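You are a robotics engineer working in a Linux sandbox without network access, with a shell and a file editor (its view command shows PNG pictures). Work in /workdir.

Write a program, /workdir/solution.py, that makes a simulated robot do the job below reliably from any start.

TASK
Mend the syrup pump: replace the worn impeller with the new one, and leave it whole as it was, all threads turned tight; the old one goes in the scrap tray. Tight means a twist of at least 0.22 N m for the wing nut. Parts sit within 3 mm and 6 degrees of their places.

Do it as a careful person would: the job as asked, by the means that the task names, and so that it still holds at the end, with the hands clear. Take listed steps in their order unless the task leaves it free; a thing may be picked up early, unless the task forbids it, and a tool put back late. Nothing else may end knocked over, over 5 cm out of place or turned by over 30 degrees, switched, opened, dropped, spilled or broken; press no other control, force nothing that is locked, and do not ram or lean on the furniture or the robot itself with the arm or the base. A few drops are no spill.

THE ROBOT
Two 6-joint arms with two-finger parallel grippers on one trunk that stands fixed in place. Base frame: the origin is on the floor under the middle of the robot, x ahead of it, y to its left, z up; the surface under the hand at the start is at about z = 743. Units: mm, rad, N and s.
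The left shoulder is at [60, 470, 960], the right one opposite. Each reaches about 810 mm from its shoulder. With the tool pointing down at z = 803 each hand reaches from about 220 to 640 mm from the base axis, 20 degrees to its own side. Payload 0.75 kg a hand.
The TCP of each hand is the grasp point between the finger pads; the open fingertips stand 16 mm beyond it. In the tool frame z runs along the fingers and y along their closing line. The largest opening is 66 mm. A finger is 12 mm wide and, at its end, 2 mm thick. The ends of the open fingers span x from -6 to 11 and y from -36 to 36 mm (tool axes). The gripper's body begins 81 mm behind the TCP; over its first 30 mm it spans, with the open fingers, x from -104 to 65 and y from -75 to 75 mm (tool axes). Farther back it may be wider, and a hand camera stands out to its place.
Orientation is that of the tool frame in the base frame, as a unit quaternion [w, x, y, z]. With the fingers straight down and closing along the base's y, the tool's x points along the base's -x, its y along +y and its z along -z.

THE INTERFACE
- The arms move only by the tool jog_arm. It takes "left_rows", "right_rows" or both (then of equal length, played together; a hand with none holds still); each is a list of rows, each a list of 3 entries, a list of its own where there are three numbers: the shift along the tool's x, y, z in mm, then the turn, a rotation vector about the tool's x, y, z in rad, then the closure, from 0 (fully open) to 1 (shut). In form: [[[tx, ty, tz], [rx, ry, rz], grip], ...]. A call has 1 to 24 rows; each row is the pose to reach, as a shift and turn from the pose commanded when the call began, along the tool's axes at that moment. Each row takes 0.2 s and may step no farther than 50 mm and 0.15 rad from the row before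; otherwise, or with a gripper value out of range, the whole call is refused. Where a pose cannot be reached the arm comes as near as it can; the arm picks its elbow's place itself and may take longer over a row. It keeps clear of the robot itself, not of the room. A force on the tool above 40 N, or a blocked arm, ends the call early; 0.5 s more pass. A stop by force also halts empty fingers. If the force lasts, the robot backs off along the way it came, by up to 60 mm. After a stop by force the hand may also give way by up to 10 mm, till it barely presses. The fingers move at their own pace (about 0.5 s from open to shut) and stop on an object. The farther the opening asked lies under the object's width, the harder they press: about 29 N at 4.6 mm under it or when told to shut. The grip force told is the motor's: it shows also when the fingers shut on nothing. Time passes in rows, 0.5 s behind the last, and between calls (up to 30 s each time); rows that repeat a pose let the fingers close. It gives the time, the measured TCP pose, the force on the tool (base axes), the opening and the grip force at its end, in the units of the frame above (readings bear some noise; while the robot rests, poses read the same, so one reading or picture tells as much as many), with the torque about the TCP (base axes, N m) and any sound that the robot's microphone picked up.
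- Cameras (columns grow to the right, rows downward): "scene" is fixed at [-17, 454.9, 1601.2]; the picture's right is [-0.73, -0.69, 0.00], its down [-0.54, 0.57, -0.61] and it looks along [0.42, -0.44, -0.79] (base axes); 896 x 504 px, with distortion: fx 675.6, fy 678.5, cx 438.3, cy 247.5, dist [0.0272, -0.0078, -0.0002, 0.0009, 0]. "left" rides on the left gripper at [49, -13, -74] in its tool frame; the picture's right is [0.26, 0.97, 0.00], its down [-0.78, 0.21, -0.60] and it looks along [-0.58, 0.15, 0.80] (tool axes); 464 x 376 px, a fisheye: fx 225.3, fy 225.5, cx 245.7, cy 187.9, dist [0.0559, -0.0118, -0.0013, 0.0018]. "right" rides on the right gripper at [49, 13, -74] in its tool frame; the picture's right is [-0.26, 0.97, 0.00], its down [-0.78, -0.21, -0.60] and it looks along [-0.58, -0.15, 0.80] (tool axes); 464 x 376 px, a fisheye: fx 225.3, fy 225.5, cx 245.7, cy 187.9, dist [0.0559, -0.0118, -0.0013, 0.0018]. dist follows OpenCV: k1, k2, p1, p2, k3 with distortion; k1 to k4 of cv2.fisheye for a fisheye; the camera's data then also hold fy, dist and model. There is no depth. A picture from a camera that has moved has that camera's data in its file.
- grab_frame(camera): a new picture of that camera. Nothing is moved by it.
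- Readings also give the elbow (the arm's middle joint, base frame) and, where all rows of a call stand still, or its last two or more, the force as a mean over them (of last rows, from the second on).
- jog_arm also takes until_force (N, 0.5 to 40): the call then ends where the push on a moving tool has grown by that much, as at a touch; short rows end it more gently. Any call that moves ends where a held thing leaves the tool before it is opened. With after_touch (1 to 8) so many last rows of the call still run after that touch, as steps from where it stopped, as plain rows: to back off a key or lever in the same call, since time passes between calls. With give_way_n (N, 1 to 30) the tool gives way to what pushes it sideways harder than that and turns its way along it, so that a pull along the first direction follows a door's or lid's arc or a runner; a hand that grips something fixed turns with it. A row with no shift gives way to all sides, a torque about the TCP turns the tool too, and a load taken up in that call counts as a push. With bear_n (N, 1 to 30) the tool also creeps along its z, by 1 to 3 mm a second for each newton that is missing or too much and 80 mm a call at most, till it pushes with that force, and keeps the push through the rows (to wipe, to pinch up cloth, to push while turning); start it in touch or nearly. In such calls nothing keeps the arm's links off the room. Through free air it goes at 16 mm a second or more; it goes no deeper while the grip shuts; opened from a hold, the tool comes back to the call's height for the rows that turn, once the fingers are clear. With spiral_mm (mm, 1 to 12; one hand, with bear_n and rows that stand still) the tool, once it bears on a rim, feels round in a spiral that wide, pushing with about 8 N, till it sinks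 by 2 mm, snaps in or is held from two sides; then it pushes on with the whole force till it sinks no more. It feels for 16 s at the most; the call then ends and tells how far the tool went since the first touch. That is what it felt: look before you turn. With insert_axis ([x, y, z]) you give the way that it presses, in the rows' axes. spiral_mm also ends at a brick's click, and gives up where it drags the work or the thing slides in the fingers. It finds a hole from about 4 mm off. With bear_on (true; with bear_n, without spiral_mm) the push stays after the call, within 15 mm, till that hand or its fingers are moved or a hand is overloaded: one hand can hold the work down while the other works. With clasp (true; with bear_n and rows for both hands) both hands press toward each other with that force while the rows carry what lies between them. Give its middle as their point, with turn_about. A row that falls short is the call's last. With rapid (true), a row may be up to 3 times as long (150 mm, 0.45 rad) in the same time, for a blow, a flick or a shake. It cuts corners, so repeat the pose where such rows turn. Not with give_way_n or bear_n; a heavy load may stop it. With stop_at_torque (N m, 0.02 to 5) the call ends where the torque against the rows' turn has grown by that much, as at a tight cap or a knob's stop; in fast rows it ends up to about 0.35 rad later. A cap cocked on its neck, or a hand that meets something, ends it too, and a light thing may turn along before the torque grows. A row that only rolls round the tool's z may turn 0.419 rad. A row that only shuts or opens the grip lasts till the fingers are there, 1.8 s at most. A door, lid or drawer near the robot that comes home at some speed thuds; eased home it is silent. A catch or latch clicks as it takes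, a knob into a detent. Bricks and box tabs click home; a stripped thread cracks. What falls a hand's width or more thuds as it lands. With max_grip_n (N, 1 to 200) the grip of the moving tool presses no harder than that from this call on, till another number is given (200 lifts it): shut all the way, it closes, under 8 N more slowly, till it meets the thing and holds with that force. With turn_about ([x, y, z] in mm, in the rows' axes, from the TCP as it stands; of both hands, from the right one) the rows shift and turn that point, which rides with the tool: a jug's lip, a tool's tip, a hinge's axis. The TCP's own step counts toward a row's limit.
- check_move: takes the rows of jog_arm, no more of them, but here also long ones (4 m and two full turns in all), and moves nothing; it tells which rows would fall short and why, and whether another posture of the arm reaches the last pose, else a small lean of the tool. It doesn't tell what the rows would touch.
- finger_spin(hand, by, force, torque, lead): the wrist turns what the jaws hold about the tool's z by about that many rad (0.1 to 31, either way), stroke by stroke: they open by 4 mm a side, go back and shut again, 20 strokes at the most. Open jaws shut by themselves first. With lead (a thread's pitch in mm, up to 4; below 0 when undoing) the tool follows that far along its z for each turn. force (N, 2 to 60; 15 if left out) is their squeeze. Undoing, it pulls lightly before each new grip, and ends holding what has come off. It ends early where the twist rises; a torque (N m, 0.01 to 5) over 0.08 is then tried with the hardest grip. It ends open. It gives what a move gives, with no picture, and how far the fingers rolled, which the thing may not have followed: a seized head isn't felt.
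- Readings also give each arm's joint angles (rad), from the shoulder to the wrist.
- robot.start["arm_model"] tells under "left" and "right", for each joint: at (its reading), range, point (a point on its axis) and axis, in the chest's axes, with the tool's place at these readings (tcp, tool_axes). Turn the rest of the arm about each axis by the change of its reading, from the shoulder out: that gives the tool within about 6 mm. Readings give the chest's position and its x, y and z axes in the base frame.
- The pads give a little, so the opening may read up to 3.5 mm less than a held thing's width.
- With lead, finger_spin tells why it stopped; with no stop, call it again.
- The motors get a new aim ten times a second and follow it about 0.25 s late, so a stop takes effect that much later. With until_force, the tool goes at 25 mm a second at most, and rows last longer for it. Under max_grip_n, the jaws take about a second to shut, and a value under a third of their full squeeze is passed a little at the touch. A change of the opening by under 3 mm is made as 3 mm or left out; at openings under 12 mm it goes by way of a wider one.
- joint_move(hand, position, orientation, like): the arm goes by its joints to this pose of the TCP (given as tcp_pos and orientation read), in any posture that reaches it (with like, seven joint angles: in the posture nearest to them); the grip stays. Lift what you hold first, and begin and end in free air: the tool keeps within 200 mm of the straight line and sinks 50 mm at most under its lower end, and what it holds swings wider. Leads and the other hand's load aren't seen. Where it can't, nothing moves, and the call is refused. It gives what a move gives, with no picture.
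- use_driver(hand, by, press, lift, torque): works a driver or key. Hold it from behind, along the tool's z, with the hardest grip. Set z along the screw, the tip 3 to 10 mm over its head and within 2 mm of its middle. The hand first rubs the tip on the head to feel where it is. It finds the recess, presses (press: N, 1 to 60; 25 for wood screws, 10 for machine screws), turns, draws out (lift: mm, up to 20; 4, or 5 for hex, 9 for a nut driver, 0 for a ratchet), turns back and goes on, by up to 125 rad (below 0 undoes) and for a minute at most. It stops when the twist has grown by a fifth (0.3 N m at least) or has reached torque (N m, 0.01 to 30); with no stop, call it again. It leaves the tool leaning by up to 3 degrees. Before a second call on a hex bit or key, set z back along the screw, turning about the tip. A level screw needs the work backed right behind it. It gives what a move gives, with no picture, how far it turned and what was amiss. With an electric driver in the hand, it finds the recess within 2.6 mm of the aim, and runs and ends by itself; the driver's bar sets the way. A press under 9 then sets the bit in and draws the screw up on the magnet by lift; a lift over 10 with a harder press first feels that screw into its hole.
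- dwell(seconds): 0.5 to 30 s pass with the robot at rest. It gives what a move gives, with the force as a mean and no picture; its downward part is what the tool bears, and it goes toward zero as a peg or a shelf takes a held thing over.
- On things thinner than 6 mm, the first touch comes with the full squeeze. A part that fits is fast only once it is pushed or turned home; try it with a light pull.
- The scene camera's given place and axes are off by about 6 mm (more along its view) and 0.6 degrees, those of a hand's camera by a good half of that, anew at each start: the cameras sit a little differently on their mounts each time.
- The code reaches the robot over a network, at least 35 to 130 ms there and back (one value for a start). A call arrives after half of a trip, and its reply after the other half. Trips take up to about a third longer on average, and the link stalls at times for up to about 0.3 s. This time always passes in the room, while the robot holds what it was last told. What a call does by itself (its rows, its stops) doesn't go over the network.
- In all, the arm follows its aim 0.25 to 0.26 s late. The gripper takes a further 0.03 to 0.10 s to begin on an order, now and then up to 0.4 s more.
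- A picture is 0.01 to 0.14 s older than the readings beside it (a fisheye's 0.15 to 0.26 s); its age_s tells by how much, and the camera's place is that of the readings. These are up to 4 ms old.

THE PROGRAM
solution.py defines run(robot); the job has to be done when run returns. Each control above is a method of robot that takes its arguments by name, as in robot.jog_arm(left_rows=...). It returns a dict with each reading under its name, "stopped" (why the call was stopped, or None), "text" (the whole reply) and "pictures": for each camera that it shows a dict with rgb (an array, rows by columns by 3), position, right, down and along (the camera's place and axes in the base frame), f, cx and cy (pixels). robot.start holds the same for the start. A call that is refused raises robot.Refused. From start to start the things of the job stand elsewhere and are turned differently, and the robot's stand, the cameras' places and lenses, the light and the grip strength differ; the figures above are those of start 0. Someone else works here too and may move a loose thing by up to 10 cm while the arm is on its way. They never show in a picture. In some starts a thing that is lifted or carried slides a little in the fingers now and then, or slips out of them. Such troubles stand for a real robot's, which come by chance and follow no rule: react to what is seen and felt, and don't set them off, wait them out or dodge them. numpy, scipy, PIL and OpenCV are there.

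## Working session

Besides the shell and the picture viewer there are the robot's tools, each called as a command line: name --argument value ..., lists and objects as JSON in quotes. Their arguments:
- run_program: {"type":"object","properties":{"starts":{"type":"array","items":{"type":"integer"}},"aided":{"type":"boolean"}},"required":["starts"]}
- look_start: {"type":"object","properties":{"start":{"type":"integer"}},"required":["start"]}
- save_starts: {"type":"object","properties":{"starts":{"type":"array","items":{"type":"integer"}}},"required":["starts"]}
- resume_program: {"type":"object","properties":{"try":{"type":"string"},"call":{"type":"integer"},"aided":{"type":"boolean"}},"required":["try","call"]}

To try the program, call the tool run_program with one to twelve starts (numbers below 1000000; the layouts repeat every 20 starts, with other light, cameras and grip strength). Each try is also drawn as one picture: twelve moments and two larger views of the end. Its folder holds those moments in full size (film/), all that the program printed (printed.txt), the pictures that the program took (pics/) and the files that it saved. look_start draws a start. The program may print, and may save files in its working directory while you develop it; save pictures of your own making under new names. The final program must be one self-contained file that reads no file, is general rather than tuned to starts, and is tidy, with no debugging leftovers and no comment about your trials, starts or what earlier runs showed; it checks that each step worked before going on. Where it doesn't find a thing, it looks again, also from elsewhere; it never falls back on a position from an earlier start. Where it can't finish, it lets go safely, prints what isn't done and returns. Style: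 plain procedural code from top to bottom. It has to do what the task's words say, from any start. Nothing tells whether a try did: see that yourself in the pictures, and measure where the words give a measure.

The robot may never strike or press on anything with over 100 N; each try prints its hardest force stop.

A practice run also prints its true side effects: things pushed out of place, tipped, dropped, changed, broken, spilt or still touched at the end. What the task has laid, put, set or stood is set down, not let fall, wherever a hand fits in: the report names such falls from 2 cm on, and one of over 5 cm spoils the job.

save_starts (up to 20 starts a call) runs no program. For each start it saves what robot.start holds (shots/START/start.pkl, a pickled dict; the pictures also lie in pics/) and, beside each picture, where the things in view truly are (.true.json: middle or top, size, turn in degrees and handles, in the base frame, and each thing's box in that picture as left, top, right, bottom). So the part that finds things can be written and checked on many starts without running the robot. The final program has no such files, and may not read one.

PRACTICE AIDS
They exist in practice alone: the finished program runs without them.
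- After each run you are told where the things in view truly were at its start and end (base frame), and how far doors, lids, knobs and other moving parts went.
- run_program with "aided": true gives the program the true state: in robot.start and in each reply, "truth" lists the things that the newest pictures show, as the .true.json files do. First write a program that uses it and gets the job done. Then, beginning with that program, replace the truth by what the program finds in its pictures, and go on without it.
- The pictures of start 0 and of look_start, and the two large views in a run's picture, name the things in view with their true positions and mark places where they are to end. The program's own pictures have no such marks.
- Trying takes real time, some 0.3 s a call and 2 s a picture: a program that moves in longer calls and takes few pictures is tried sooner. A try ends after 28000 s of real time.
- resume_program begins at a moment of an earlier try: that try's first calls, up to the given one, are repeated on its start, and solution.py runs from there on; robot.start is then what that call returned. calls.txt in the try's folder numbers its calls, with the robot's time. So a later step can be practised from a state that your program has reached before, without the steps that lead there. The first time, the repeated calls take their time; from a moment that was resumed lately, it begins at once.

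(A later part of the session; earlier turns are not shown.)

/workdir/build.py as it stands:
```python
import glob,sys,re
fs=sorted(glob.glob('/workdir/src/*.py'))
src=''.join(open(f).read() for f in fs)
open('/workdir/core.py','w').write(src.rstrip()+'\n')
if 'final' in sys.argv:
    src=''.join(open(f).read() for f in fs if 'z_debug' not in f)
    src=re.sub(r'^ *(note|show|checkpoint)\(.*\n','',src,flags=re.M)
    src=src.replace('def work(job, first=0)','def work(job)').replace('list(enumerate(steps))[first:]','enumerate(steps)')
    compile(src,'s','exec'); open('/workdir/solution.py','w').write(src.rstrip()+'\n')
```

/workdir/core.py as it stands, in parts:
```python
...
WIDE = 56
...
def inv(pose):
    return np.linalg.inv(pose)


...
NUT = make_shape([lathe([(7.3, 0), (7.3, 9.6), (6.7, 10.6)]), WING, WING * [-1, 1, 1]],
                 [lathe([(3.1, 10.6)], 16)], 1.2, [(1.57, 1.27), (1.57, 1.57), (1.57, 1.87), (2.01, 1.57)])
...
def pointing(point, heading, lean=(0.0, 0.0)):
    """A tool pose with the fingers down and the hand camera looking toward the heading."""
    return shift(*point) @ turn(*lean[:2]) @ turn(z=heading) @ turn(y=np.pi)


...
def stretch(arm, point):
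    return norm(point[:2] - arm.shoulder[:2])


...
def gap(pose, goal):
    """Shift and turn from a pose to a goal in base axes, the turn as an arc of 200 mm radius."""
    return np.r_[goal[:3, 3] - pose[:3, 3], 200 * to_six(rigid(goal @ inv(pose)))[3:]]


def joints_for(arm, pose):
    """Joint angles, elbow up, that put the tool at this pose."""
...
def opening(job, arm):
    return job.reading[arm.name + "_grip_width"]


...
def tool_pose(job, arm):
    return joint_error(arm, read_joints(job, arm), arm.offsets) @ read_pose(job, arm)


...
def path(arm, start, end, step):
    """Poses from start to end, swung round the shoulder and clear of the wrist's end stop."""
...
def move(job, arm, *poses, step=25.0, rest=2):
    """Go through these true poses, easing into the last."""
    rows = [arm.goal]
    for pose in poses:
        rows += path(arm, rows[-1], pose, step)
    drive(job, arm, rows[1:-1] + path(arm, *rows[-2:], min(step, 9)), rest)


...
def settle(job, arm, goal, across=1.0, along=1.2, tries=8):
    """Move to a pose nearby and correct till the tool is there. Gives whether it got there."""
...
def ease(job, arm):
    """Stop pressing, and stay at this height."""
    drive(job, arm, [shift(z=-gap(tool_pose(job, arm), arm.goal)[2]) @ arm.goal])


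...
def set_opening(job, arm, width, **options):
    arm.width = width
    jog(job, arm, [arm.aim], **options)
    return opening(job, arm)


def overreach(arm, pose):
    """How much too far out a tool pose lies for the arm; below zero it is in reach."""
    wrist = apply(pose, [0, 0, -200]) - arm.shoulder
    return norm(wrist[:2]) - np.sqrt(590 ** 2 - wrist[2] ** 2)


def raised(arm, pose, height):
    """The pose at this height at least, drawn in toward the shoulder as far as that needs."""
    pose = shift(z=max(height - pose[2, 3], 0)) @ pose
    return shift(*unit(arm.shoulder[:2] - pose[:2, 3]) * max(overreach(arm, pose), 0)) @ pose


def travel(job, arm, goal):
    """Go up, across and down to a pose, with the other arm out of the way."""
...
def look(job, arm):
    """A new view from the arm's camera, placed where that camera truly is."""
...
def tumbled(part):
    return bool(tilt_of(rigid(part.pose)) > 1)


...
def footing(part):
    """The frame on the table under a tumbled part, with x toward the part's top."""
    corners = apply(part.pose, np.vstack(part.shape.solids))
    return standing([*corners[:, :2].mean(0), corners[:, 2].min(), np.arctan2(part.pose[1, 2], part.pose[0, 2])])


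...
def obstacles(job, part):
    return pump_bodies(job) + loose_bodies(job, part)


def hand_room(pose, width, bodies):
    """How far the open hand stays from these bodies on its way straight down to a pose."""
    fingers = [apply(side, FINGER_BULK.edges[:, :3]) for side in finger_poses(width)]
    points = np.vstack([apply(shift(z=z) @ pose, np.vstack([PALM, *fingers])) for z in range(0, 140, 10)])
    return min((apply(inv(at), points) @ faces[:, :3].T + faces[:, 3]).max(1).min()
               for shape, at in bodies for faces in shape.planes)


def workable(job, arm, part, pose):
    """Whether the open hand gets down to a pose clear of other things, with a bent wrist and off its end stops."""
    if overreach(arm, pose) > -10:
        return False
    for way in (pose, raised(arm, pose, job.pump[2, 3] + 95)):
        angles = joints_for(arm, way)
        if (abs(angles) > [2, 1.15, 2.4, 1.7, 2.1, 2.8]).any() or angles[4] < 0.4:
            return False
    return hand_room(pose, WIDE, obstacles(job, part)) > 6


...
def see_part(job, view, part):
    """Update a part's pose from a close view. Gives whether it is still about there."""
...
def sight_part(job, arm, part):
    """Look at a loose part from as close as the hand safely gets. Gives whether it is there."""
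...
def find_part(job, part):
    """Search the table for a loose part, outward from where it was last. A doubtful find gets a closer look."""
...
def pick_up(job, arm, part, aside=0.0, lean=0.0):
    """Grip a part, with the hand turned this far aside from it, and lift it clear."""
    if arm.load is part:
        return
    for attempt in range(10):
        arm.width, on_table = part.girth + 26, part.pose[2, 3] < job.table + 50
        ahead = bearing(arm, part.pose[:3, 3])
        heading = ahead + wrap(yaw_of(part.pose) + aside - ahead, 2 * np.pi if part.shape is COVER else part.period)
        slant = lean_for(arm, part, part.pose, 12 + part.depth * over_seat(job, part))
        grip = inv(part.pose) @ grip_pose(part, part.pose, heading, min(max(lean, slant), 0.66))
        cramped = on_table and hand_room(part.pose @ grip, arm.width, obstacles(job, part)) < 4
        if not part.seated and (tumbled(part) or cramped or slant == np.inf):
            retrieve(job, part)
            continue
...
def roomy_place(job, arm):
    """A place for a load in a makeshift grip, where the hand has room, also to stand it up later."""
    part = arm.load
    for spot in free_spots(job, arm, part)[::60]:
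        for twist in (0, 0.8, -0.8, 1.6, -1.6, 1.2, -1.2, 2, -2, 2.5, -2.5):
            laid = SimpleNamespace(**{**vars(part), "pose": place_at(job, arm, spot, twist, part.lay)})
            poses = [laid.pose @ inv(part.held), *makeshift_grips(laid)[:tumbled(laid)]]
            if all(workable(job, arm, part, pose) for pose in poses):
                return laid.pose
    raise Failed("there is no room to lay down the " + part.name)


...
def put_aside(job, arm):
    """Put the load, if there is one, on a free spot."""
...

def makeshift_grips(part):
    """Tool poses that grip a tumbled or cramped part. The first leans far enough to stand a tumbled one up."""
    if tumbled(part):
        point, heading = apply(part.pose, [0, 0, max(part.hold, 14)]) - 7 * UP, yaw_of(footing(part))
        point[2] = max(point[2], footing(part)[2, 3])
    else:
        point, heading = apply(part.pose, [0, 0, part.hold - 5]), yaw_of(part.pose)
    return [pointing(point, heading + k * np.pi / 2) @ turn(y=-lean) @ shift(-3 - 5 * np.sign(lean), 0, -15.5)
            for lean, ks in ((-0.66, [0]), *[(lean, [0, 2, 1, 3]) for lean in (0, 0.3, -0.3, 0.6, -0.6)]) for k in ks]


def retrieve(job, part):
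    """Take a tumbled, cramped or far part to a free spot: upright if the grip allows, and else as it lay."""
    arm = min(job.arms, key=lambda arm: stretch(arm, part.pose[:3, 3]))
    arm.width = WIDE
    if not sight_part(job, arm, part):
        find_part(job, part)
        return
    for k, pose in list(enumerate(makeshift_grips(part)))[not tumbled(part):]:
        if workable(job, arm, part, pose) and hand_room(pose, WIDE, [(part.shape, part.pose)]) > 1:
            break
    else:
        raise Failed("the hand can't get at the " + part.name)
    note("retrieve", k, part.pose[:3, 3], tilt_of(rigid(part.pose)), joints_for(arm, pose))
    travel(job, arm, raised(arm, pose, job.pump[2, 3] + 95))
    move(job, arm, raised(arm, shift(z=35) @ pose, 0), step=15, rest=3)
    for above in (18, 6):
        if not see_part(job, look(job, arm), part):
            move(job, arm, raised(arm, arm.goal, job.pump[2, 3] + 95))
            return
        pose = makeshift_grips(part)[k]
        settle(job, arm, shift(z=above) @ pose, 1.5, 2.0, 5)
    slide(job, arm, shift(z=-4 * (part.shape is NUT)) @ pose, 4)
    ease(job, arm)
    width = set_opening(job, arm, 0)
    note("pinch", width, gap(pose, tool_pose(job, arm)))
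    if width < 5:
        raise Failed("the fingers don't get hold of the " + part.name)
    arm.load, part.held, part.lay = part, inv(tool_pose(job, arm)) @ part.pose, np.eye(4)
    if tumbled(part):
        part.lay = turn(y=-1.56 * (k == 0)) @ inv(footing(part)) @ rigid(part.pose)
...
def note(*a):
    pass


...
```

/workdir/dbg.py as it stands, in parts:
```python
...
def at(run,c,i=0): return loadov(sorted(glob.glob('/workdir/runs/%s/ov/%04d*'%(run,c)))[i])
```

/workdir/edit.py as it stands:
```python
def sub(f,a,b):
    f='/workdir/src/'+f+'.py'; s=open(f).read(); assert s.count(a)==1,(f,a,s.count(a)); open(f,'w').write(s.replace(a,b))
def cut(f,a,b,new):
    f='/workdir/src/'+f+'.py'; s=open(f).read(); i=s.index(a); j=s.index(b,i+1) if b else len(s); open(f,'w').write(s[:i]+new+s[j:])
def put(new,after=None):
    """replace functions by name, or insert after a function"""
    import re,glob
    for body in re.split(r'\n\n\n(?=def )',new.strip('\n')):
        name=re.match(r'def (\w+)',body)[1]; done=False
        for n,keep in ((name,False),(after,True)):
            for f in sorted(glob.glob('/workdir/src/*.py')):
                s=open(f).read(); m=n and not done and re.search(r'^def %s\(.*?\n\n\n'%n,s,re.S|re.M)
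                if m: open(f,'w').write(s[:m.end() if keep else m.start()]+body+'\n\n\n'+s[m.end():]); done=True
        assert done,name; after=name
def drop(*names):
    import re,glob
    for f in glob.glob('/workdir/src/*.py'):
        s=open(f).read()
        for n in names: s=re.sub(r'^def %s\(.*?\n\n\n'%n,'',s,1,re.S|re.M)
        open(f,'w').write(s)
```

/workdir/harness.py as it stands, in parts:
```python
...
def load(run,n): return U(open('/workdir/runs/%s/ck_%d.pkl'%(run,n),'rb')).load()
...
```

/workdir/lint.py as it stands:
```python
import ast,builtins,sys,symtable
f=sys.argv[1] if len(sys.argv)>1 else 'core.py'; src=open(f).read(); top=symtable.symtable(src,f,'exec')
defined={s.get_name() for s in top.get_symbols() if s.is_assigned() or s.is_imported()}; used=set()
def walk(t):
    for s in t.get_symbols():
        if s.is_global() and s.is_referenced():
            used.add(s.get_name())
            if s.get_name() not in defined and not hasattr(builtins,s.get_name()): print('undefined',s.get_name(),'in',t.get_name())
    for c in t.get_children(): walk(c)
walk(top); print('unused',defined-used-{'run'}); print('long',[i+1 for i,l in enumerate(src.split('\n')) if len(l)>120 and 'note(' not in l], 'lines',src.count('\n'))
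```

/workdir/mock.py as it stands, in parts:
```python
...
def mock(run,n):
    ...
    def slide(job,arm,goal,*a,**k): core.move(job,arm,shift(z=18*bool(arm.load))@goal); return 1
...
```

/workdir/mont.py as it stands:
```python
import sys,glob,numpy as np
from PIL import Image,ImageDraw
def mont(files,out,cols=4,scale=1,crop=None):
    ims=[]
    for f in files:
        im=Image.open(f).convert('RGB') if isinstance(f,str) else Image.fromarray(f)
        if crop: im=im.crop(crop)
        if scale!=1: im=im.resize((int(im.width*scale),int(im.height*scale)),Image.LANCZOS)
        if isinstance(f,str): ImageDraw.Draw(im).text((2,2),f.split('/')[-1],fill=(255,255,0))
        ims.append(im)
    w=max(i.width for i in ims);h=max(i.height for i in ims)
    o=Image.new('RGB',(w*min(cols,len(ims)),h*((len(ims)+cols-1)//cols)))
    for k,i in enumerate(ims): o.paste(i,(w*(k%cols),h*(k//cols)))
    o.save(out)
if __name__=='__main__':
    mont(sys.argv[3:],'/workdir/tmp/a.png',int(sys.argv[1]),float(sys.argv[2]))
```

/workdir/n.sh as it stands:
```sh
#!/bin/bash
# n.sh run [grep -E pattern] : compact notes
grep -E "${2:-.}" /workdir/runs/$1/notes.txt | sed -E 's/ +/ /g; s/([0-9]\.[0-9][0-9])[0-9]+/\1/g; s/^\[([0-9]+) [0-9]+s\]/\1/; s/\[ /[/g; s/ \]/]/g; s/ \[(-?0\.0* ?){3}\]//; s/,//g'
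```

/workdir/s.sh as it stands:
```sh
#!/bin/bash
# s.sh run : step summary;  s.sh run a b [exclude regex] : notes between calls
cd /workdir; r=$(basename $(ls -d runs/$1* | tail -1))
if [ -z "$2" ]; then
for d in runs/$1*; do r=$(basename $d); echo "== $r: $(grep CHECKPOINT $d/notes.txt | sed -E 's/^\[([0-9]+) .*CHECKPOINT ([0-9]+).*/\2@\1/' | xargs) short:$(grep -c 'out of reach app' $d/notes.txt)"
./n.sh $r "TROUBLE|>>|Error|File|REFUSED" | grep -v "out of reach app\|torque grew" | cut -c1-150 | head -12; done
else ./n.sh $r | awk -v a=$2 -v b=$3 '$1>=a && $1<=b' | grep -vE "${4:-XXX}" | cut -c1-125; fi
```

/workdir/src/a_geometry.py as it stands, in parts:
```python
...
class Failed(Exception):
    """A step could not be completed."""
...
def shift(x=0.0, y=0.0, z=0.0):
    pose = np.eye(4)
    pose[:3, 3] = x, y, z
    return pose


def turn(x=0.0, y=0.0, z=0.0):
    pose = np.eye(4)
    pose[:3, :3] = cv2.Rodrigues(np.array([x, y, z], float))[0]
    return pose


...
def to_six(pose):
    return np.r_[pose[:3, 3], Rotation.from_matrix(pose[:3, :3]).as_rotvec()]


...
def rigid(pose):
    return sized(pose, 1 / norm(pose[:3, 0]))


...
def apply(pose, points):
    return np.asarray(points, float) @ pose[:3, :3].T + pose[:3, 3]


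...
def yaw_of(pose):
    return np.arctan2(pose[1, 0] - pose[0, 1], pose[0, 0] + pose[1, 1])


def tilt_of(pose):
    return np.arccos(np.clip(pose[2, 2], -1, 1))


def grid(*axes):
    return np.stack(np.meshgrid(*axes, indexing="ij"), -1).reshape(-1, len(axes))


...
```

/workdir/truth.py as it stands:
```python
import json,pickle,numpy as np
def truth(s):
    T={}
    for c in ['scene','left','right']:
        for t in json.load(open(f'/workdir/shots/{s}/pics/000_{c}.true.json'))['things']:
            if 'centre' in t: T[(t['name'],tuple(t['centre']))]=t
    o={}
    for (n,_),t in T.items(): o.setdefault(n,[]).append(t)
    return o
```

View /workdir/tmp/a.png

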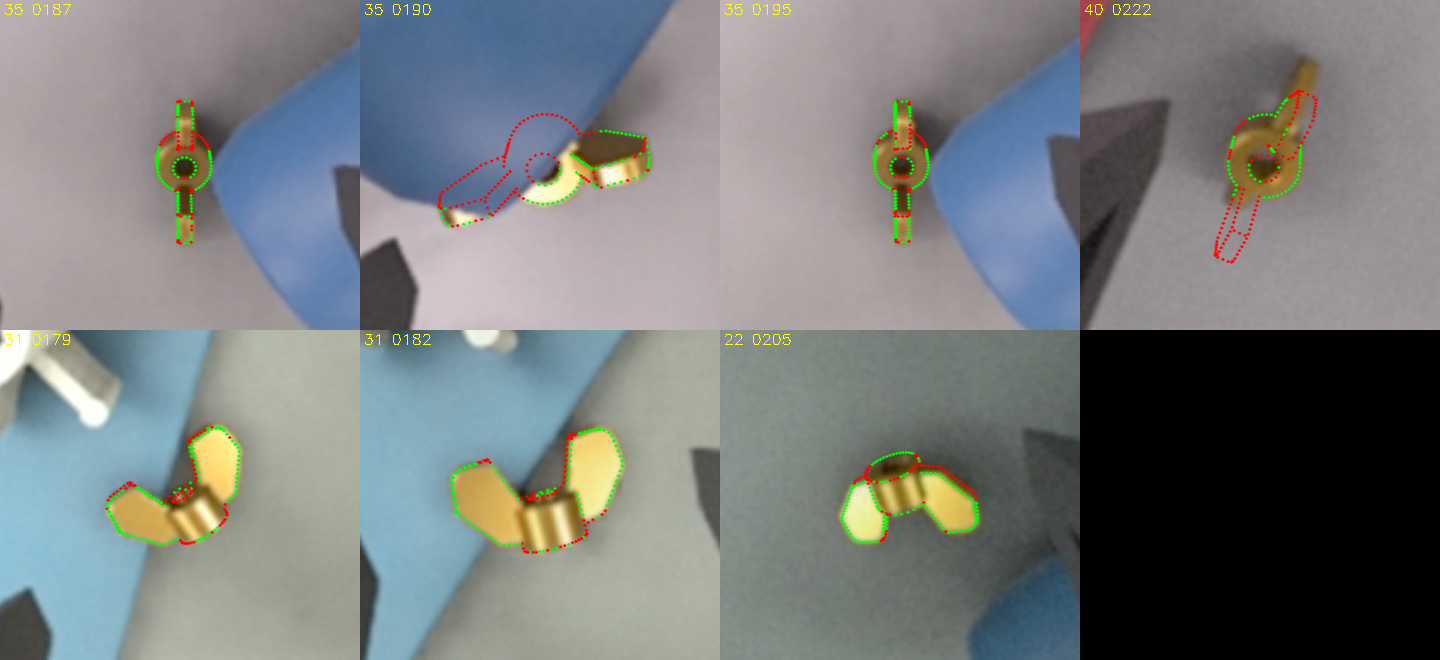

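```bash
cd /workdir && python - <<'E'
from dbg import *
L=pickle.load(open('runs/032_start31/log.pkl','rb'))
for k in list(range(183,190))+list(range(211,221)):
    n,a,r=L[k]
    if n=='jog_arm': print(k,len(a.get('right_rows',[])),np.round(a['right_rows'][-1][0],1),r['right_tcp_pos'],r['right_ft_force'],r['right_grip_width'])
E
sed -n '/CHECKPOINT 20/,$p' runs/032_start31/notes.txt | grep -E "CHECK|TROUBLE|\] find|retrieve|pinch|\] lay|>>" | grep -v "DROPPED\|out of reach app" | sed -E 's/ +/ /g; s/([0-9]+\.[0-9]{2})[0-9]+/\1/g; s/wing nut |new impeller //' | cut -c1-100 | tail -n +25; ./s.sh 032_start31 234 261 "merit|settle|slide"
```

```text
183 4 [-0.1  0.6 22.3] [320.9, -393.5, 777.4] [2.0, 0.7, 4.0] 55.8
185 3 [-5.7 -0.7  9.6] [319.6, -395.2, 769.0] [-7.3, -3.6, 17.0] 55.5
186 2 [-2.5  0.2  1.5] [320.0, -395.1, 768.7] [-12.5, -5.5, 26.1] 55.5
187 2 [-2.1  0.3  1.4] [320.2, -394.9, 768.6] [-11.4, -3.6, 32.3] 55.5
188 2 [-1.9  0.2  1.4] [320.2, -394.6, 768.8] [1.5, 1.5, 6.0] 55.5
189 2 [-0. -0. -0.] [320.1, -394.5, 768.9] [1.8, 1.9, 4.8] 55.5
212 4 [-5.1  1.3 17.5] [321.9, -393.0, 777.7] [3.2, 0.4, 2.7] 55.8
214 3 [-3.2 -0.  11.1] [321.7, -393.4, 769.2] [-1.7, 0.2, 13.6] 55.5
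215 2 [-2.5 -0.6  1.2] [321.8, -393.5, 769.0] [-5.0, -0.1, 20.0] 55.2
216 2 [-0.7  0.1  2.1] [322.1, -393.4, 768.8] [-9.4, -2.4, 26.4] 55.2
217 2 [-0.4  0.2  2. ] [322.2, -393.4, 768.8] [-12.2, -3.8, 33.1] 55.5
218 2 [-0.3  0.2  2. ] [322.2, -393.5, 768.7] [-12.2, -3.4, 35.8] 55.2
219 2 [-0.8 -1.1 -7.6] [322.2, -393.3, 768.8] [-5.6, -1.0, 25.3] 55.5
220 1 [-0.  0. -0.] [327.2, -397.5, 769.3] [-0.4, -6.4, 17.5] 10.5
[313 525s] pinch 35.40 [-0.66 0.66 2.37 0.05 0.47 0.99]
[314 529s] lay [ 403.36 -336.08 745.97] 0.42 [-0.03 0.73 1.83 0.84 1.22 -2.60]
[336 565s] CHECKPOINT 21 drop
[338 569s] >> jog_arm {'heard': 'thud'}
[346 580s] find [ 435.53 -323.76 753.89] 1.57 0.61 [0.62, 0.61, 0.43, 0.39, 0.33, 0.32, 0.27, 0.24, 
[348 588s] retrieve 1 [ 439.32 -324.99 749.50] 1.57 [0.34 0.52 1.92 0.00 0.68 2.56]
[360 608s] pinch 2.70 [-0.28 -0.18 3.22 0.31 0.00 -0.27]
[360 608s] TROUBLE step the fingers don't get hold of the wing nut
[370 625s] find [ 444.36 -317.10 746.97] 0.00 0.46 [0.46, 0.42, 0.29, 0.26, 0.23, 0.23, 0.22, 0.22, 
[379 643s] CHECKPOINT 22 drop
[381 648s] >> jog_arm {'heard': 'thud'}
[389 658s] find [ 316.93 -341.59 756.39 ] 2.00 0.60 [0.6, 0.58, 0.31, 0.3, 0.3, 0.3, 0.29, 0.25, 0.2
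[391 668s] retrieve 1 [ 318.29 -341.72 752.54 ] 2.01 [ 0.49 0.34 2.30 -0.00 0.49 -0.79 ]
[403 686s] pinch 35.40 [-1.11 0.37 2.15 -0.28 0.13 -0.66]
[404 689s] lay [ 383.14 -338.76 753.37] 2.00 [0.38 0.46 2.04 0.00 0.63 0.00]
[419 711s] retrieve 0 [ 384.17 -337.66 751.24] 2.05 [ 0.39 0.86 1.42 -0.01 1.51 -0.01]
[438 737s] pinch 35.40 [ 0.63 -0.29 2.67 -0.00 0.48 0.28]
[439 740s] lay [ 391.37 -339.06 745.95] 0.42 [-0.04 0.71 1.87 0.84 1.21 -2.62]
236 see wing nut 0.68 0.68 [-5.14 5.52 -9.12 0. -0.07 0.00] 1.58
236 retrieve 1 [384.80 -319.53 749.89] 1.58 [0.40 0.43 2.12 0.00 0.58 2.42]
240 see wing nut 0.57 0.57 [-0.89 -0.32 0.70 -0.03 0.01 -0.00] 1.55
242 see wing nut 0.56 0.56 [0.33 0.02 0.18 -0.01 -0.01 -0.01] 1.54
250 pinch 9.90 [1.02 -0.59 2.04 -0.06 -1.70 0.20]
251 lay [376.44 -339.06 750.10] 1.54 [0.39 0.45 2.06 0.01 0.63 -0.00]
```

```bash
cd /workdir && cat > t9.py <<'E'
from mock import *
job=mock('032_start22',193); nut=job.nuts[0]; nut.pose=at('032_start22',205).bodies[0][1]; arm=job.arms[1]
print(to_six(inv(job.pump)@nut.pose), yaw_of(footing(nut))-yaw_of(job.pump))
for k,p in enumerate(makeshift_grips(nut)):
    print(k,joints_for(arm,p),round(overreach(arm,p)),[round(hand_room(p,w,obstacles(job,nut)),1) for w in (56,46,34)],round(hand_room(p,56,[(NUT,nut.pose)]),1))
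E
python t9.py
```

```text
[148.118 -71.876 -96.912   0.74    2.031   2.163] 1.1623892545267838
0 [ 0.512  1.052  1.019 -0.035  1.731 -0.051] -35 [np.float64(-26.5), np.float64(-28.0), np.float64(-27.6)] 9.2
1 [ 0.495  0.6    1.777 -0.     0.765 -0.074] -164 [np.float64(-6.0), np.float64(-4.1), np.float64(-1.9)] 9.3
2 [0.494 0.587 1.805 0.    0.749 3.066] -170 [np.float64(-0.4), np.float64(1.4), np.float64(3.7)] 9.4
3 [ 0.502  0.593  1.792 -0.001  0.756 -1.638] -167 [np.float64(-9.5), np.float64(-10.4), np.float64(-9.5)] 13.1
4 [0.487 0.594 1.79  0.001 0.757 1.488] -167 [np.float64(-3.0), np.float64(-4.4), np.float64(-5.1)] 13.2
5 [ 0.483  0.496  2.034  0.081  0.315 -0.16 ] -223 [np.float64(1.9), np.float64(3.9), np.float64(6.3)] 9.6
6 [ 0.503  0.744  1.514 -0.021  1.182  3.086] -111 [np.float64(-8.8), np.float64(-7.2), np.float64(-5.3)] 9.6
7 [ 0.365  0.628  1.755  0.391  0.86  -2.047] -159 [np.float64(-3.5), np.float64(-4.6), np.float64(-2.5)] 13.2
8 [ 0.627  0.61   1.793 -0.422  0.802  1.933] -167 [np.float64(-12.5), np.float64(-12.6), np.float64(-12.0)] 13.2
9 [ 0.504  0.763  1.482 -0.021  1.197 -0.055] -105 [np.float64(-15.4), np.float64(-14.0), np.float64(-12.1)] 9.8
10 [0.482 0.489 2.058 0.088 0.296 2.973] -228 [np.float64(6.1), np.float64(8.1), np.float64(10.4)] 9.6
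11 [ 0.641  0.615  1.791 -0.423  0.804 -1.194] -167 [np.float64(-17.5), np.float64(-18.5), np.float64(-15.7)] 13.1
12 [0.352 0.635 1.749 0.391 0.863 1.081] -158 [np.float64(-2.5), np.float64(-1.0), np.float64(0.6)] 13.1
13 [ 0.467  0.474  2.261 -0.295 -0.198  0.205] -280 [np.float64(9.9), np.float64(11.9), np.float64(14.3)] 9.1
14 [ 0.511  0.972  1.145 -0.033  1.623  3.091] -51 [np.float64(-23.0), np.float64(-21.4), np.float64(-20.9)] 9.3
15 [ 0.235  0.725  1.673  0.654  1.067 -2.324] -142 [np.float64(0.0), np.float64(2.6), np.float64(5.8)] 13.2
16 [ 0.764  0.69   1.752 -0.732  0.975  2.272] -159 [np.float64(-23.0), np.float64(-23.6), np.float64(-21.4)] 13.2
17 [ 0.511  0.997  1.106 -0.033  1.639 -0.051] -46 [np.float64(-29.4), np.float64(-28.3), np.float64(-25.8)] 9.4
18 [ 0.465  0.479  2.278 -0.269 -0.222  3.318] -285 [np.float64(10.0), np.float64(12.0), np.float64(14.4)] 9.2
19 [ 0.776  0.7    1.746 -0.73   0.978 -0.859] -158 [np.float64(-25.7), np.float64(-29.1), np.float64(-25.0)] 13.2
20 [0.225 0.737 1.663 0.652 1.071 0.809] -140 [np.float64(0.7), np.float64(4.1), np.float64(8.1)] 13.2
```

```bash
cd /workdir && cat > tmp/e.py <<'E'
import sys; sys.path.insert(0,'/workdir')
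from edit import *
cut('f_work','def makeshift_grips(part):',None,'''def makeshift_grips(part):
    """Tool poses that pinch a tumbled or cramped part, the best first: a nut by its wings, an impeller by two vanes.

    The first leans far enough to stand a tumbled part up.
    """
    if not tumbled(part):
        point, heading = apply(part.pose, [0, 0, part.hold - 5]), yaw_of(part.pose)
    else:
        point, heading = apply(part.pose, [0, 0, 14]), yaw_of(footing(part))
        if part.shape is NUT:
            point[2] = footing(part)[2, 3]
        else:
            point += 15 * np.cross(part.pose[:3, 2], footing(part)[:3, 1])
    ways = [(-0.66, 0), *grid([0, 0.3, -0.3, 0.6, -0.6], [0, 2, 1, 3]), *grid([0], np.arange(0.2, 4, 0.2))]
    return [pointing(point, heading + quarters * np.pi / 2) @ turn(y=-lean) @ shift(-3 - 5 * np.sign(lean), 0, -15.5)
            for lean, quarters in ways]


def retrieve(job, part):
    """Try to take a tumbled, cramped or far part to a free spot: upright if the grip allows, and else as it lay."""
    arm = min(job.arms, key=lambda arm: stretch(arm, part.pose[:3, 3]))
    arm.width = WIDE
    if not sight_part(job, arm, part):
        find_part(job, part)
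        return
    for k, pose in list(enumerate(makeshift_grips(part)))[not tumbled(part):]:
        if workable(job, arm, part, pose) and hand_room(pose, WIDE, [(part.shape, part.pose)]) > 1:
            break
    else:
        raise Failed("the hand can't get at the " + part.name)
    note("retrieve", k, part.pose[:3, 3], tilt_of(rigid(part.pose)), joints_for(arm, pose))
    travel(job, arm, raised(arm, pose, job.pump[2, 3] + 95))
    move(job, arm, raised(arm, shift(z=40) @ pose, 0), step=15, rest=3)
    for above in (26, 16):
        see_part(job, look(job, arm), part)
        pose = makeshift_grips(part)[k]
        settle(job, arm, shift(z=above) @ pose, 1.5, 2.0, 3)
    slide(job, arm, shift(z=-4 * (part.shape is NUT)) @ pose, 4, 2.5)
    ease(job, arm)
    pinched = set_opening(job, arm, 0) > 5
    note("pinch", opening(job, arm), gap(pose, tool_pose(job, arm))[:3])
    if pinched:
        arm.load, part.held, part.lay = part, inv(tool_pose(job, arm)) @ part.pose, np.eye(4)
        if tumbled(part):
            part.lay = turn(y=-1.56 * (k == 0)) @ inv(footing(part)) @ rigid(part.pose)
    else:
        set_opening(job, arm, WIDE)
    move(job, arm, raised(arm, arm.goal, job.pump[2, 3] + 95), step=15)
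    put_aside(job, arm)


''')
sub('f_work','''    for attempt in range(10):
        arm.width, on_table''','''    for attempt in range(8):
        arm.width, on_table''')
E
python tmp/e.py; python build.py; python lint.py; cat > t9.py <<'E'
from mock import *
for run,ck,c in (('032_start46',53,72),('032_start48',49,72),('032_start22',193,205)):
    job=mock(run,ck); part=job.new if ck<100 else job.nuts[0]; part.pose=at(run,c).bodies[0][1]; arm=job.arms[1]; arm.load=None
    print('--',run,part.pose[:3,3],footing(part)[2,3]-job.table)
    try: pick_up(job,arm,part)
    except Failed as e: print(e)
E
python t9.py | cut -c1-140
```

```text
unused {'VANE'}
long [] lines 1791
-- 032_start46 [ 273.534 -572.996  788.587] 2.7670110718580645
retrieve 0 [ 273.534 -572.996  788.587] 2.3395505526963216 [-0.639  0.487  1.992  0.19   1.306  0.189]
pinch 15 [0. 0. 0.]
lay [ 381.154 -628.131  765.347] 0.7795505526963217 [ 0.025  0.453  2.372 -1.54   0.867  2.732]
shut new impeller 15 0.1
-- 032_start48 [ 283.07  -746.422  774.925] 2.39943248218367
retrieve 0 [ 283.07  -746.422  774.925] 2.3384328012890285 [-0.574  0.655  1.71  -0.488  1.295 -0.565]
pinch 15 [-0.  0.  0.]
lay [ 372.893 -688.916  752.008] 0.7784328012890284 [-1.044  0.512  2.331  1.677  0.83  -2.76 ]
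shut new impeller 15 0.1
-- 032_start22 [ 420.953 -276.766  749.038] -0.20485825563673643
retrieve 21 [ 420.953 -276.766  749.038] 1.568280653485976 [ 0.497  0.6    1.778 -0.     0.764 -0.386]
pinch 15 [-0.001 -0.001 -3.999]
lay [ 375.755 -333.66   749.243] 1.568280653485976 [0.396 0.472 2.065 0.    0.605 0.001]
retrieve 0 [ 375.758 -333.659  749.237] 1.5682870622124567 [0.312 0.836 1.482 0.142 1.473 0.17 ]
pinch 15 [-0. -0. -4.]
lay [ 384.029 -333.062  742.144] 0.008287062212499046 [-0.017  0.712  1.909  0.862  1.191 -2.639]
shut wing nut 15 32.8
```

```bash
cd /workdir && cat > tmp/e.py <<'E'
import sys; sys.path.insert(0,'/workdir')
from edit import *
sub('f_work','''    for attempt in range(8):
        arm.width, on_table''','''    for attempt in range(10):
        arm.width, on_table''')
sub('f_work','(0, 0.8, -0.8, 1.6, -1.6, 1.2, -1.2, 2, -2, 2.5, -2.5)','(0, 1.6, -1.6, 2, -2, 0.8, -0.8, 2.5, -2.5)')
sub('f_work','[2, 1.15, 2.4, 1.7, 2.1, 2.8]','[2, 1.15, 2.4, 1.6, 2.1, 2.8]')
E
python tmp/e.py; python build.py; python lint.py; python t9.py | grep -v "pinch\|shut" | cut -c1-140; python mock.py | grep -c '!!\|room'
cat > d.sh <<'E'
#!/bin/bash
# d.sh RUN [n]: digest of drop recovery
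for d in /workdir/runs/$1*; do echo "== $(basename $d)"; sed -n '/DROPPED\|TROUBLE/,$p' $d/notes.txt | grep -E "TROUBLE|\] find|retrieve|pinch|\] lay|on pump|force on|Error" | sed -E 's/ +/ /g; s/([0-9]+\.[0-9]{2})[0-9]+/\1/g; s/([0-9]{3})\.[0-9]*/\1/g; s/wing nut |new impeller |worn impeller //; s/^\[([0-9]+) [0-9]+s\]/\1/; s/(\] [-0-9. ]+)\[.*/\1/; s/TROUBLE //' | cut -c1-70 | head -${2:-26} | paste -sd'|'; done
E
chmod +x d.sh
```

```text
unused {'VANE'}
long [] lines 1791
-- 032_start46 [ 273.534 -572.996  788.587] 2.7670110718580645
retrieve 0 [ 273.534 -572.996  788.587] 2.3395505526963216 [-0.639  0.487  1.992  0.19   1.306  0.189]
lay [ 378.757 -648.937  765.347] 0.7795505526963213 [-0.943  0.658  1.853  0.827  1.268 -2.555]
-- 032_start48 [ 283.07  -746.422  774.925] 2.39943248218367
retrieve 0 [ 283.07  -746.422  774.925] 2.3384328012890285 [-0.574  0.655  1.71  -0.488  1.295 -0.565]
lay [ 377.636 -696.302  752.008] 0.7784328012890284 [-1.029  0.734  1.749  0.84   1.274 -2.521]
-- 032_start22 [ 420.953 -276.766  749.038] -0.20485825563673643
retrieve 21 [ 420.953 -276.766  749.038] 1.568280653485976 [ 0.497  0.6    1.778 -0.     0.764 -0.386]
lay [ 375.755 -333.66   749.243] 1.568280653485976 [0.396 0.472 2.065 0.    0.605 0.001]
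retrieve 0 [ 375.758 -333.659  749.237] 1.5682870622124567 [0.312 0.836 1.482 0.142 1.473 0.17 ]
lay [ 384.029 -333.062  742.144] 0.008287062212499046 [-0.017  0.712  1.909  0.862  1.191 -2.639]
0
```

run_program --starts '[22,31,35,46,48,50,53]' --aided true

```text
start 22: the program ran to its end; ended at 264 s after 154 calls; force stops 0; side effects: none; picture: runs/033_start22/film.png
truly, at the start (base frame, mm): syrup pump middle [384.0, -166.0, 797.0], turned -124.0 degrees; new impeller middle [469.0, -484.0, 771.0], turned -36.0 degrees; pump cover middle [355.0, -146.0, 853.0], turned -124.0 degrees; wing nut middle [393.0, -172.0, 857.0], turned 84.0 degrees; wing nut middle [349.0, -80.0, 857.0], turned -17.0 degrees; wing nut middle [291.0, -164.0, 857.0], turned 95.0 degrees; scrap tray top [419.0, 96.0, 746.0], turned -93.0 degrees; scrap tray middle [419.0, 96.0, 755.0], turned -93.0 degrees; spares board middle [364.0, -517.0, 746.0], turned -103.0 degrees; pump leaflet middle [698.0, -299.0, 873.0], turned -99.0 degrees; drip insert middle [359.0, 321.0, 754.0], turned -88.0 degrees
truly, at the end (base frame, mm): syrup pump middle [384.0, -166.0, 797.0], turned -124.0 degrees; new impeller middle [469.0, -484.0, 771.0], turned -36.0 degrees; pump cover middle [355.0, -146.0, 853.0], turned -124.0 degrees; wing nut middle [215.0, -326.0, 749.0], turned -128.0 degrees; wing nut middle [349.0, -80.0, 857.0], turned -17.0 degrees; wing nut middle [291.0, -164.0, 857.0], turned 95.0 degrees; scrap tray top [419.0, 96.0, 746.0], turned -93.0 degrees; spares board middle [364.0, -517.0, 746.0], turned -103.0 degrees; drip insert middle [359.0, 321.0, 754.0], turned -88.0 degrees
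lost at 0

start 31: the program ran to its end; ended at 287 s after 189 calls; force stops 0; side effects: none; picture: runs/033_start31/film.png
truly, at the start (base frame, mm): syrup pump middle [416.0, -119.0, 799.0], turned -67.0 degrees; new impeller middle [273.0, -428.0, 774.0], turned 104.0 degrees; pump cover middle [385.0, -132.0, 854.0], turned -67.0 degrees; wing nut middle [426.0, -114.0, 856.0], turned -67.0 degrees; wing nut middle [326.0, -103.0, 857.0], turned -165.0 degrees; wing nut middle [366.0, -195.0, 857.0], turned -93.0 degrees; scrap tray top [421.0, 126.0, 749.0], turned -75.0 degrees; scrap tray middle [421.0, 126.0, 758.0], turned -75.0 degrees; pump leaflet middle [680.0, -252.0, 884.0], turned -95.0 degrees; drip insert middle [360.0, 349.0, 757.0], turned -88.0 degrees; spares board middle [332.0, -512.0, 749.0], turned -104.0 degrees
truly, at the end (base frame, mm): syrup pump middle [416.0, -119.0, 799.0], turned -67.0 degrees; new impeller middle [273.0, -428.0, 774.0], turned 104.0 degrees; pump cover middle [385.0, -132.0, 854.0], turned -67.0 degrees; wing nut middle [183.0, -402.0, 753.0], turned -137.0 degrees; wing nut middle [326.0, -103.0, 857.0], turned -165.0 degrees; wing nut middle [366.0, -195.0, 857.0], turned -93.0 degrees; scrap tray top [421.0, 126.0, 749.0], turned -75.0 degrees; spares board middle [332.0, -512.0, 749.0], turned -104.0 degrees
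lost at 0

start 35: the program ran to its end; ended at 565 s after 337 calls; force stops 0; side effects: none; picture: runs/033_start35/film.png
truly, at the start (base frame, mm): syrup pump middle [343.0, -161.0, 789.0], turned -126.0 degrees; new impeller middle [314.0, -487.0, 761.0], turned 3.0 degrees; pump cover middle [314.0, -139.0, 848.0], turned -126.0 degrees; wing nut middle [353.0, -168.0, 852.0], turned 163.0 degrees; wing nut middle [309.0, -68.0, 852.0], turned 146.0 degrees; wing nut middle [244.0, -157.0, 851.0], turned -126.0 degrees; scrap tray top [445.0, 79.0, 734.0], turned -74.0 degrees; scrap tray middle [445.0, 79.0, 742.0], turned -74.0 degrees; drip insert middle [357.0, 319.0, 742.0], turned -88.0 degrees; pump leaflet middle [652.0, -319.0, 865.0], turned -94.0 degrees; spares board middle [340.0, -546.0, 734.0], turned -91.0 degrees; deli cup middle [714.0, 47.0, 767.0], turned -6.0 degrees
truly, at the end (base frame, mm): syrup pump middle [343.0, -161.0, 789.0], turned -126.0 degrees; new impeller middle [314.0, -487.0, 761.0], turned 3.0 degrees; pump cover middle [314.0, -139.0, 848.0], turned -126.0 degrees; wing nut middle [383.0, -314.0, 741.0], turned 26.0 degrees; wing nut middle [309.0, -68.0, 852.0], turned 146.0 degrees; wing nut middle [244.0, -157.0, 851.0], turned -126.0 degrees; scrap tray top [445.0, 79.0, 734.0], turned -74.0 degrees; spares board middle [340.0, -546.0, 734.0], turned -91.0 degrees; pump leaflet middle [673.0, -321.0, 865.0], turned -97.0 degrees; scrap tray middle [445.0, 79.0, 742.0], turned -74.0 degrees
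all 3

start 46: the program ran to its end; ended at 351 s after 193 calls; force stops 0; side effects: ip impeller on the floor; picture: runs/033_start46/film.png
truly, at the start (base frame, mm): syrup pump middle [388.0, -187.0, 807.0], turned -119.0 degrees; new impeller middle [500.0, -397.0, 781.0], turned 161.0 degrees; pump cover middle [356.0, -170.0, 865.0], turned -119.0 degrees; wing nut middle [398.0, -193.0, 869.0], turned 164.0 degrees; wing nut middle [343.0, -101.0, 868.0], turned -119.0 degrees; wing nut middle [291.0, -195.0, 868.0], turned -21.0 degrees; scrap tray top [472.0, 147.0, 754.0], turned -76.0 degrees; scrap tray middle [472.0, 147.0, 763.0], turned -76.0 degrees; drip insert middle [304.0, 367.0, 762.0], turned -76.0 degrees; spares board middle [454.0, -452.0, 754.0], turned -80.0 degrees
truly, at the end (base frame, mm): syrup pump middle [388.0, -187.0, 807.0], turned -119.0 degrees; new impeller middle [-231.0, -963.0, 33.0], turned -176.0 degrees; pump cover middle [356.0, -170.0, 865.0], turned -119.0 degrees; wing nut middle [398.0, -193.0, 869.0], turned 164.0 degrees; wing nut middle [343.0, -101.0, 868.0], turned -119.0 degrees; wing nut middle [291.0, -195.0, 868.0], turned -21.0 degrees; scrap tray top [472.0, 147.0, 754.0], turned -76.0 degrees; spares board middle [454.0, -452.0, 754.0], turned -80.0 degrees; drip insert middle [304.0, 367.0, 762.0], turned -76.0 degrees; pump leaflet middle [723.0, -150.0, 885.0], turned -87.0 degrees; scrap tray middle [472.0, 147.0, 763.0], turned -76.0 degrees
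lost at 1

start 48: the program ran to its end; ended at 387 s after 168 calls; force stops 0; side effects: ip impeller on the floor; picture: runs/033_start48/film.png
truly, at the start (base frame, mm): syrup pump middle [425.0, -175.0, 791.0], turned -79.0 degrees; new impeller middle [440.0, -535.0, 765.0], turned -31.0 degrees; pump cover middle [390.0, -182.0, 849.0], turned -79.0 degrees; wing nut middle [437.0, -172.0, 854.0], turned -177.0 degrees; wing nut middle [335.0, -138.0, 854.0], turned -173.0 degrees; wing nut middle [356.0, -243.0, 853.0], turned -139.0 degrees; scrap tray top [496.0, 105.0, 737.0], turned -106.0 degrees; scrap tray middle [496.0, 105.0, 745.0], turned -106.0 degrees; drip insert middle [361.0, 325.0, 746.0], turned -83.0 degrees; spares board middle [439.0, -502.0, 738.0], turned -90.0 degrees
truly, at the end (base frame, mm): syrup pump middle [425.0, -175.0, 791.0], turned -79.0 degrees; new impeller middle [259.0, -2387.0, 17.0], turned 68.0 degrees; pump cover middle [390.0, -182.0, 849.0], turned -79.0 degrees; wing nut middle [437.0, -172.0, 854.0], turned -177.0 degrees; wing nut middle [335.0, -138.0, 854.0], turned -173.0 degrees; wing nut middle [356.0, -243.0, 853.0], turned -139.0 degrees; scrap tray top [496.0, 105.0, 737.0], turned -106.0 degrees; spares board middle [439.0, -502.0, 738.0], turned -90.0 degrees; pump leaflet middle [755.0, -295.0, 871.0], turned -91.0 degrees; drip insert middle [361.0, 325.0, 746.0], turned -83.0 degrees; white guide block middle [987.0, -374.0, 937.0], turned 0.0 degrees
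lost at 0

start 50: the program ran to its end; ended at 779 s after 420 calls; force stops 0; side effects: ip impeller on the floor; picture: runs/033_start50/film.png
truly, at the start (base frame, mm): syrup pump middle [401.0, -183.0, 791.0], turned -74.0 degrees; new impeller middle [449.0, -413.0, 762.0], turned -61.0 degrees; pump cover middle [365.0, -193.0, 851.0], turned -74.0 degrees; wing nut middle [413.0, -179.0, 856.0], turned -84.0 degrees; wing nut middle [305.0, -152.0, 853.0], turned -74.0 degrees; wing nut middle [336.0, -259.0, 853.0], turned -74.0 degrees; scrap tray top [482.0, 102.0, 735.0], turned -110.0 degrees; scrap tray middle [482.0, 102.0, 743.0], turned -110.0 degrees; spares board middle [413.0, -475.0, 735.0], turned -99.0 degrees
truly, at the end (base frame, mm): syrup pump middle [401.0, -183.0, 791.0], turned -74.0 degrees; pump cover middle [365.0, -193.0, 851.0], turned -74.0 degrees; wing nut middle [413.0, -179.0, 856.0], turned -84.0 degrees; wing nut middle [305.0, -152.0, 853.0], turned -74.0 degrees; wing nut middle [336.0, -259.0, 853.0], turned -74.0 degrees; scrap tray top [482.0, 102.0, 735.0], turned -110.0 degrees; scrap tray middle [482.0, 102.0, 743.0], turned -110.0 degrees; pump leaflet middle [753.0, -219.0, 865.0], turned -100.0 degrees; drip insert middle [332.0, 368.0, 743.0], turned -81.0 degrees; spares board middle [413.0, -475.0, 735.0], turned -99.0 degrees
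lost at 1

start 53: the program ran to its end; ended at 432 s after 242 calls; force stops 0; side effects: none; picture: runs/033_start53/film.png
truly, at the start (base frame, mm): syrup pump middle [324.0, -250.0, 800.0], turned -115.0 degrees; new impeller middle [356.0, -638.0, 775.0], turned -104.0 degrees; pump cover middle [293.0, -236.0, 856.0], turned -115.0 degrees; wing nut middle [335.0, -255.0, 858.0], turned -115.0 degrees; wing nut middle [275.0, -171.0, 859.0], turned 61.0 degrees; wing nut middle [232.0, -264.0, 859.0], turned -162.0 degrees; scrap tray top [515.0, 13.0, 749.0], turned -91.0 degrees; drip insert middle [343.0, 305.0, 756.0], turned -87.0 degrees; spares board middle [349.0, -567.0, 749.0], turned -96.0 degrees; pump leaflet middle [692.0, -316.0, 871.0], turned -92.0 degrees
truly, at the end (base frame, mm): syrup pump middle [324.0, -250.0, 800.0], turned -115.0 degrees; new impeller middle [401.0, -392.0, 766.0], turned -107.0 degrees; pump cover middle [293.0, -236.0, 856.0], turned -115.0 degrees; wing nut middle [335.0, -255.0, 858.0], turned -115.0 degrees; wing nut middle [275.0, -171.0, 859.0], turned 61.0 degrees; wing nut middle [232.0, -264.0, 859.0], turned -162.0 degrees; scrap tray top [515.0, 13.0, 749.0], turned -91.0 degrees; spares board middle [349.0, -567.0, 749.0], turned -96.0 degrees; pump leaflet middle [692.0, -316.0, 871.0], turned -92.0 degrees; drip insert middle [343.0, 305.0, 756.0], turned -87.0 degrees; scrap tray middle [515.0, 13.0, 758.0], turned -91.0 degrees
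all 3
```

```bash
cd /workdir && ./d.sh 033 22
```

```text
== 033_start22
122 step DROPPED|129 find [ 200 -338 753] 1.57 0.48 |130 step the right arm fell short|137 find [ 219 -332 756] 2.01 0.46 |138 step the right arm fell short|145 find [ 219 -332 756] 2.01 0.42 |146 step the right arm fell short|153 find [ 216 -333 756] 2.00 0.44 |154 step the right arm fell short
== 033_start31
169 step DROPPED|176 find [ 176 -393 754] 1.57 0.57 |177 step the right arm fell short|181 step the right arm fell short|185 step the right arm fell short|189 step the right arm fell short
== 033_start35
144 step DROPPED|151 find [ 384 -315 855] 0.29 0.00 |155 find [ 384 -315 855] 0.29 0.00 |159 find [ 546 -231 732] 0.00 0.29 |171 step DROPPED|178 find [ 401 -306 743] 2.00 0.57 |180 retrieve 0 [ 402 -307 738] 1.99 |195 pinch 38.60 [ 1.57 -0.05 5.38]|196 lay [ 327 -330 728 ] 0.02 |216 find [ 417 -379 732 ] 0.00 0.47 |232 step DROPPED|239 find [ 385 -316 859] 0.29 0.00 |243 find [ 385 -316 859] 0.29 0.00 |247 find [ 574 -189 739] 1.57 0.33 |253 find [ 584 -213 743] 2.00 0.41 |257 retrieve 1 [ 588 -212 731] 1.56 |274 pinch 0.00 [3.22 1.49 7.40]|283 find [ 547 -190 742] 2.00 0.48 |287 retrieve 0 [ 548 -190 735] 1.98 |302 pinch 38.60 [2.21 0.77 1.15]|303 lay [ 385 -318 731] 0.42 
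== 033_start46
63 step DROPPED|70 find [ 325 -693 777] 1.55 0.85 |72 retrieve 2 [ 325 -693 773] 1.57 |85 pinch 21.00 [-0.87 0.15 -1.8 ]|86 lay [ 402 -621 774 ] 1.55 |104 retrieve 0 [ 402 -617 772] 1.54 |116 pinch 22.50 [ 0.41 0.71 -0.50]|117 lay [ 395 -636 747] 0.02 |143 step DROPPED|150 find [ 290 -393 787] 2.26 0.44 |156 find [ 399 -241 791] 2.14 0.51 |162 find [ 318 -224 778] 1.48 0.43 |168 find [ 400 -239 789] 2.14 0.50 |174 find [ 375 -215 778] 1.43 0.36 |178 step the hand can't get at the new impeller|183 step the hand can't get at the new impeller|188 step the hand can't get at the new impeller|193 step the hand can't get at the new impeller
== 033_start48
62 step DROPPED|69 find [ 463 -614 763] 1.55 0.16 |73 find [ 333 -290 764] 1.40 0.26 |77 find [ 586 -548 762] 1.62 0.19 |81 find [ 434 -614 764] 1.57 0.14 |85 find [ 571 -383 775] 2.22 0.35 |87 step the is nowhere to be seen|94 find [ 492 -552 776] 2.33 0.24 |98 find [ 341 -294 764 ] 1.64 0.29 |104 find [ 501 -543 776] 2.33 0.25 |108 find [ 516 -620 764] 1.50 0.14 |112 find [ 571 -383 775] 2.22 0.34 |114 step the is nowhere to be seen|121 find [ 495 -537 776] 2.33 0.25 |125 find [ 341 -258 765 ] 1.46 0.38 |131 find [ 582 -548 776] 2.29 0.23 |135 find [ 437 -614 764] 1.57 0.18 |139 find [ 571 -383 775] 2.22 0.35 |141 step the is nowhere to be seen|148 find [ 525 -625 763 ] 1.60 0.13 |152 find [ 341 -259 764] 1.47 0.37 |158 find [ 492 -576 776 ] 2.33 0.24 
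== 033_start50
62 step DROPPED|69 find [ 267 -685 760] 1.65 0.71 |71 retrieve 1 [ 268 -686 758 ] 1.56 |87 pinch 24.60 [ 1.04 0.32 -1.03]|88 lay [ 369 -634 758 ] 1.57 |103 retrieve 0 [ 367 -634 758] 1.56 |116 pinch 23.70 [ 0.22 0.80 -0.38 ]|117 lay [ 383 -642 730] 0.02 |141 step DROPPED|148 find [ 523 -498 774] 2.33 0.26 |152 find [ 316 -266 762 ] 1.51 0.35 |158 find [ 523 -507 774] 2.33 0.25 |162 find [ 374 -579 774 ] 1.91 0.50 |168 find [ 518 -408 773] 1.91 0.60 |174 find [ 587 -344 762] 1.54 0.47 |180 find [ 510 -482 774] 2.33 0.25 |184 find [430 22.63 773] 2.25 0.47 |190 find [ 457 -207 774] 2.13 0.52 |196 find [436 19.78 773] 2.26 0.47 |202 find [ 445 -210 773] 2.11 0.49 |208 find [ 392 -145 762] 1.61 0.46 |214 find [439 19.91 773] 2.25 0.46 
== 033_start53
59 step DROPPED|66 find [ 402 -423 777] 1.58 0.80 |68 retrieve 0 [ 404 -425 772] 1.56 |84 pinch 21.90 [-0.58 -0.51 -1.94]|85 lay [ 456 -369 745] 0.02 |115 step DROPPED|122 find [ 551 -463 787] 2.24 0.55 |128 find [ 369 -616 789] 2.32 0.70 |130 retrieve 1 [ 369 -615 793] 2.32 |144 pinch 21.90 [-1.35 0.14 -2.07]|145 lay [ 376 -398 783] 2.33 |159 retrieve 0 [ 374 -398 785] 2.33 |172 pinch 21.80 [-2.03 -0.42 -1.16]|173 lay [ 389 -406 763 ] 0.77 |198 step DROPPED|205 find [ 287 -313 775 ] 1.51 0.30 |211 find [ 264 -344 786] 2.22 0.45 |217 find [ 322 -417 787] 2.29 0.47 |223 find [ 519 -504 750] 0.12 0.65 
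```

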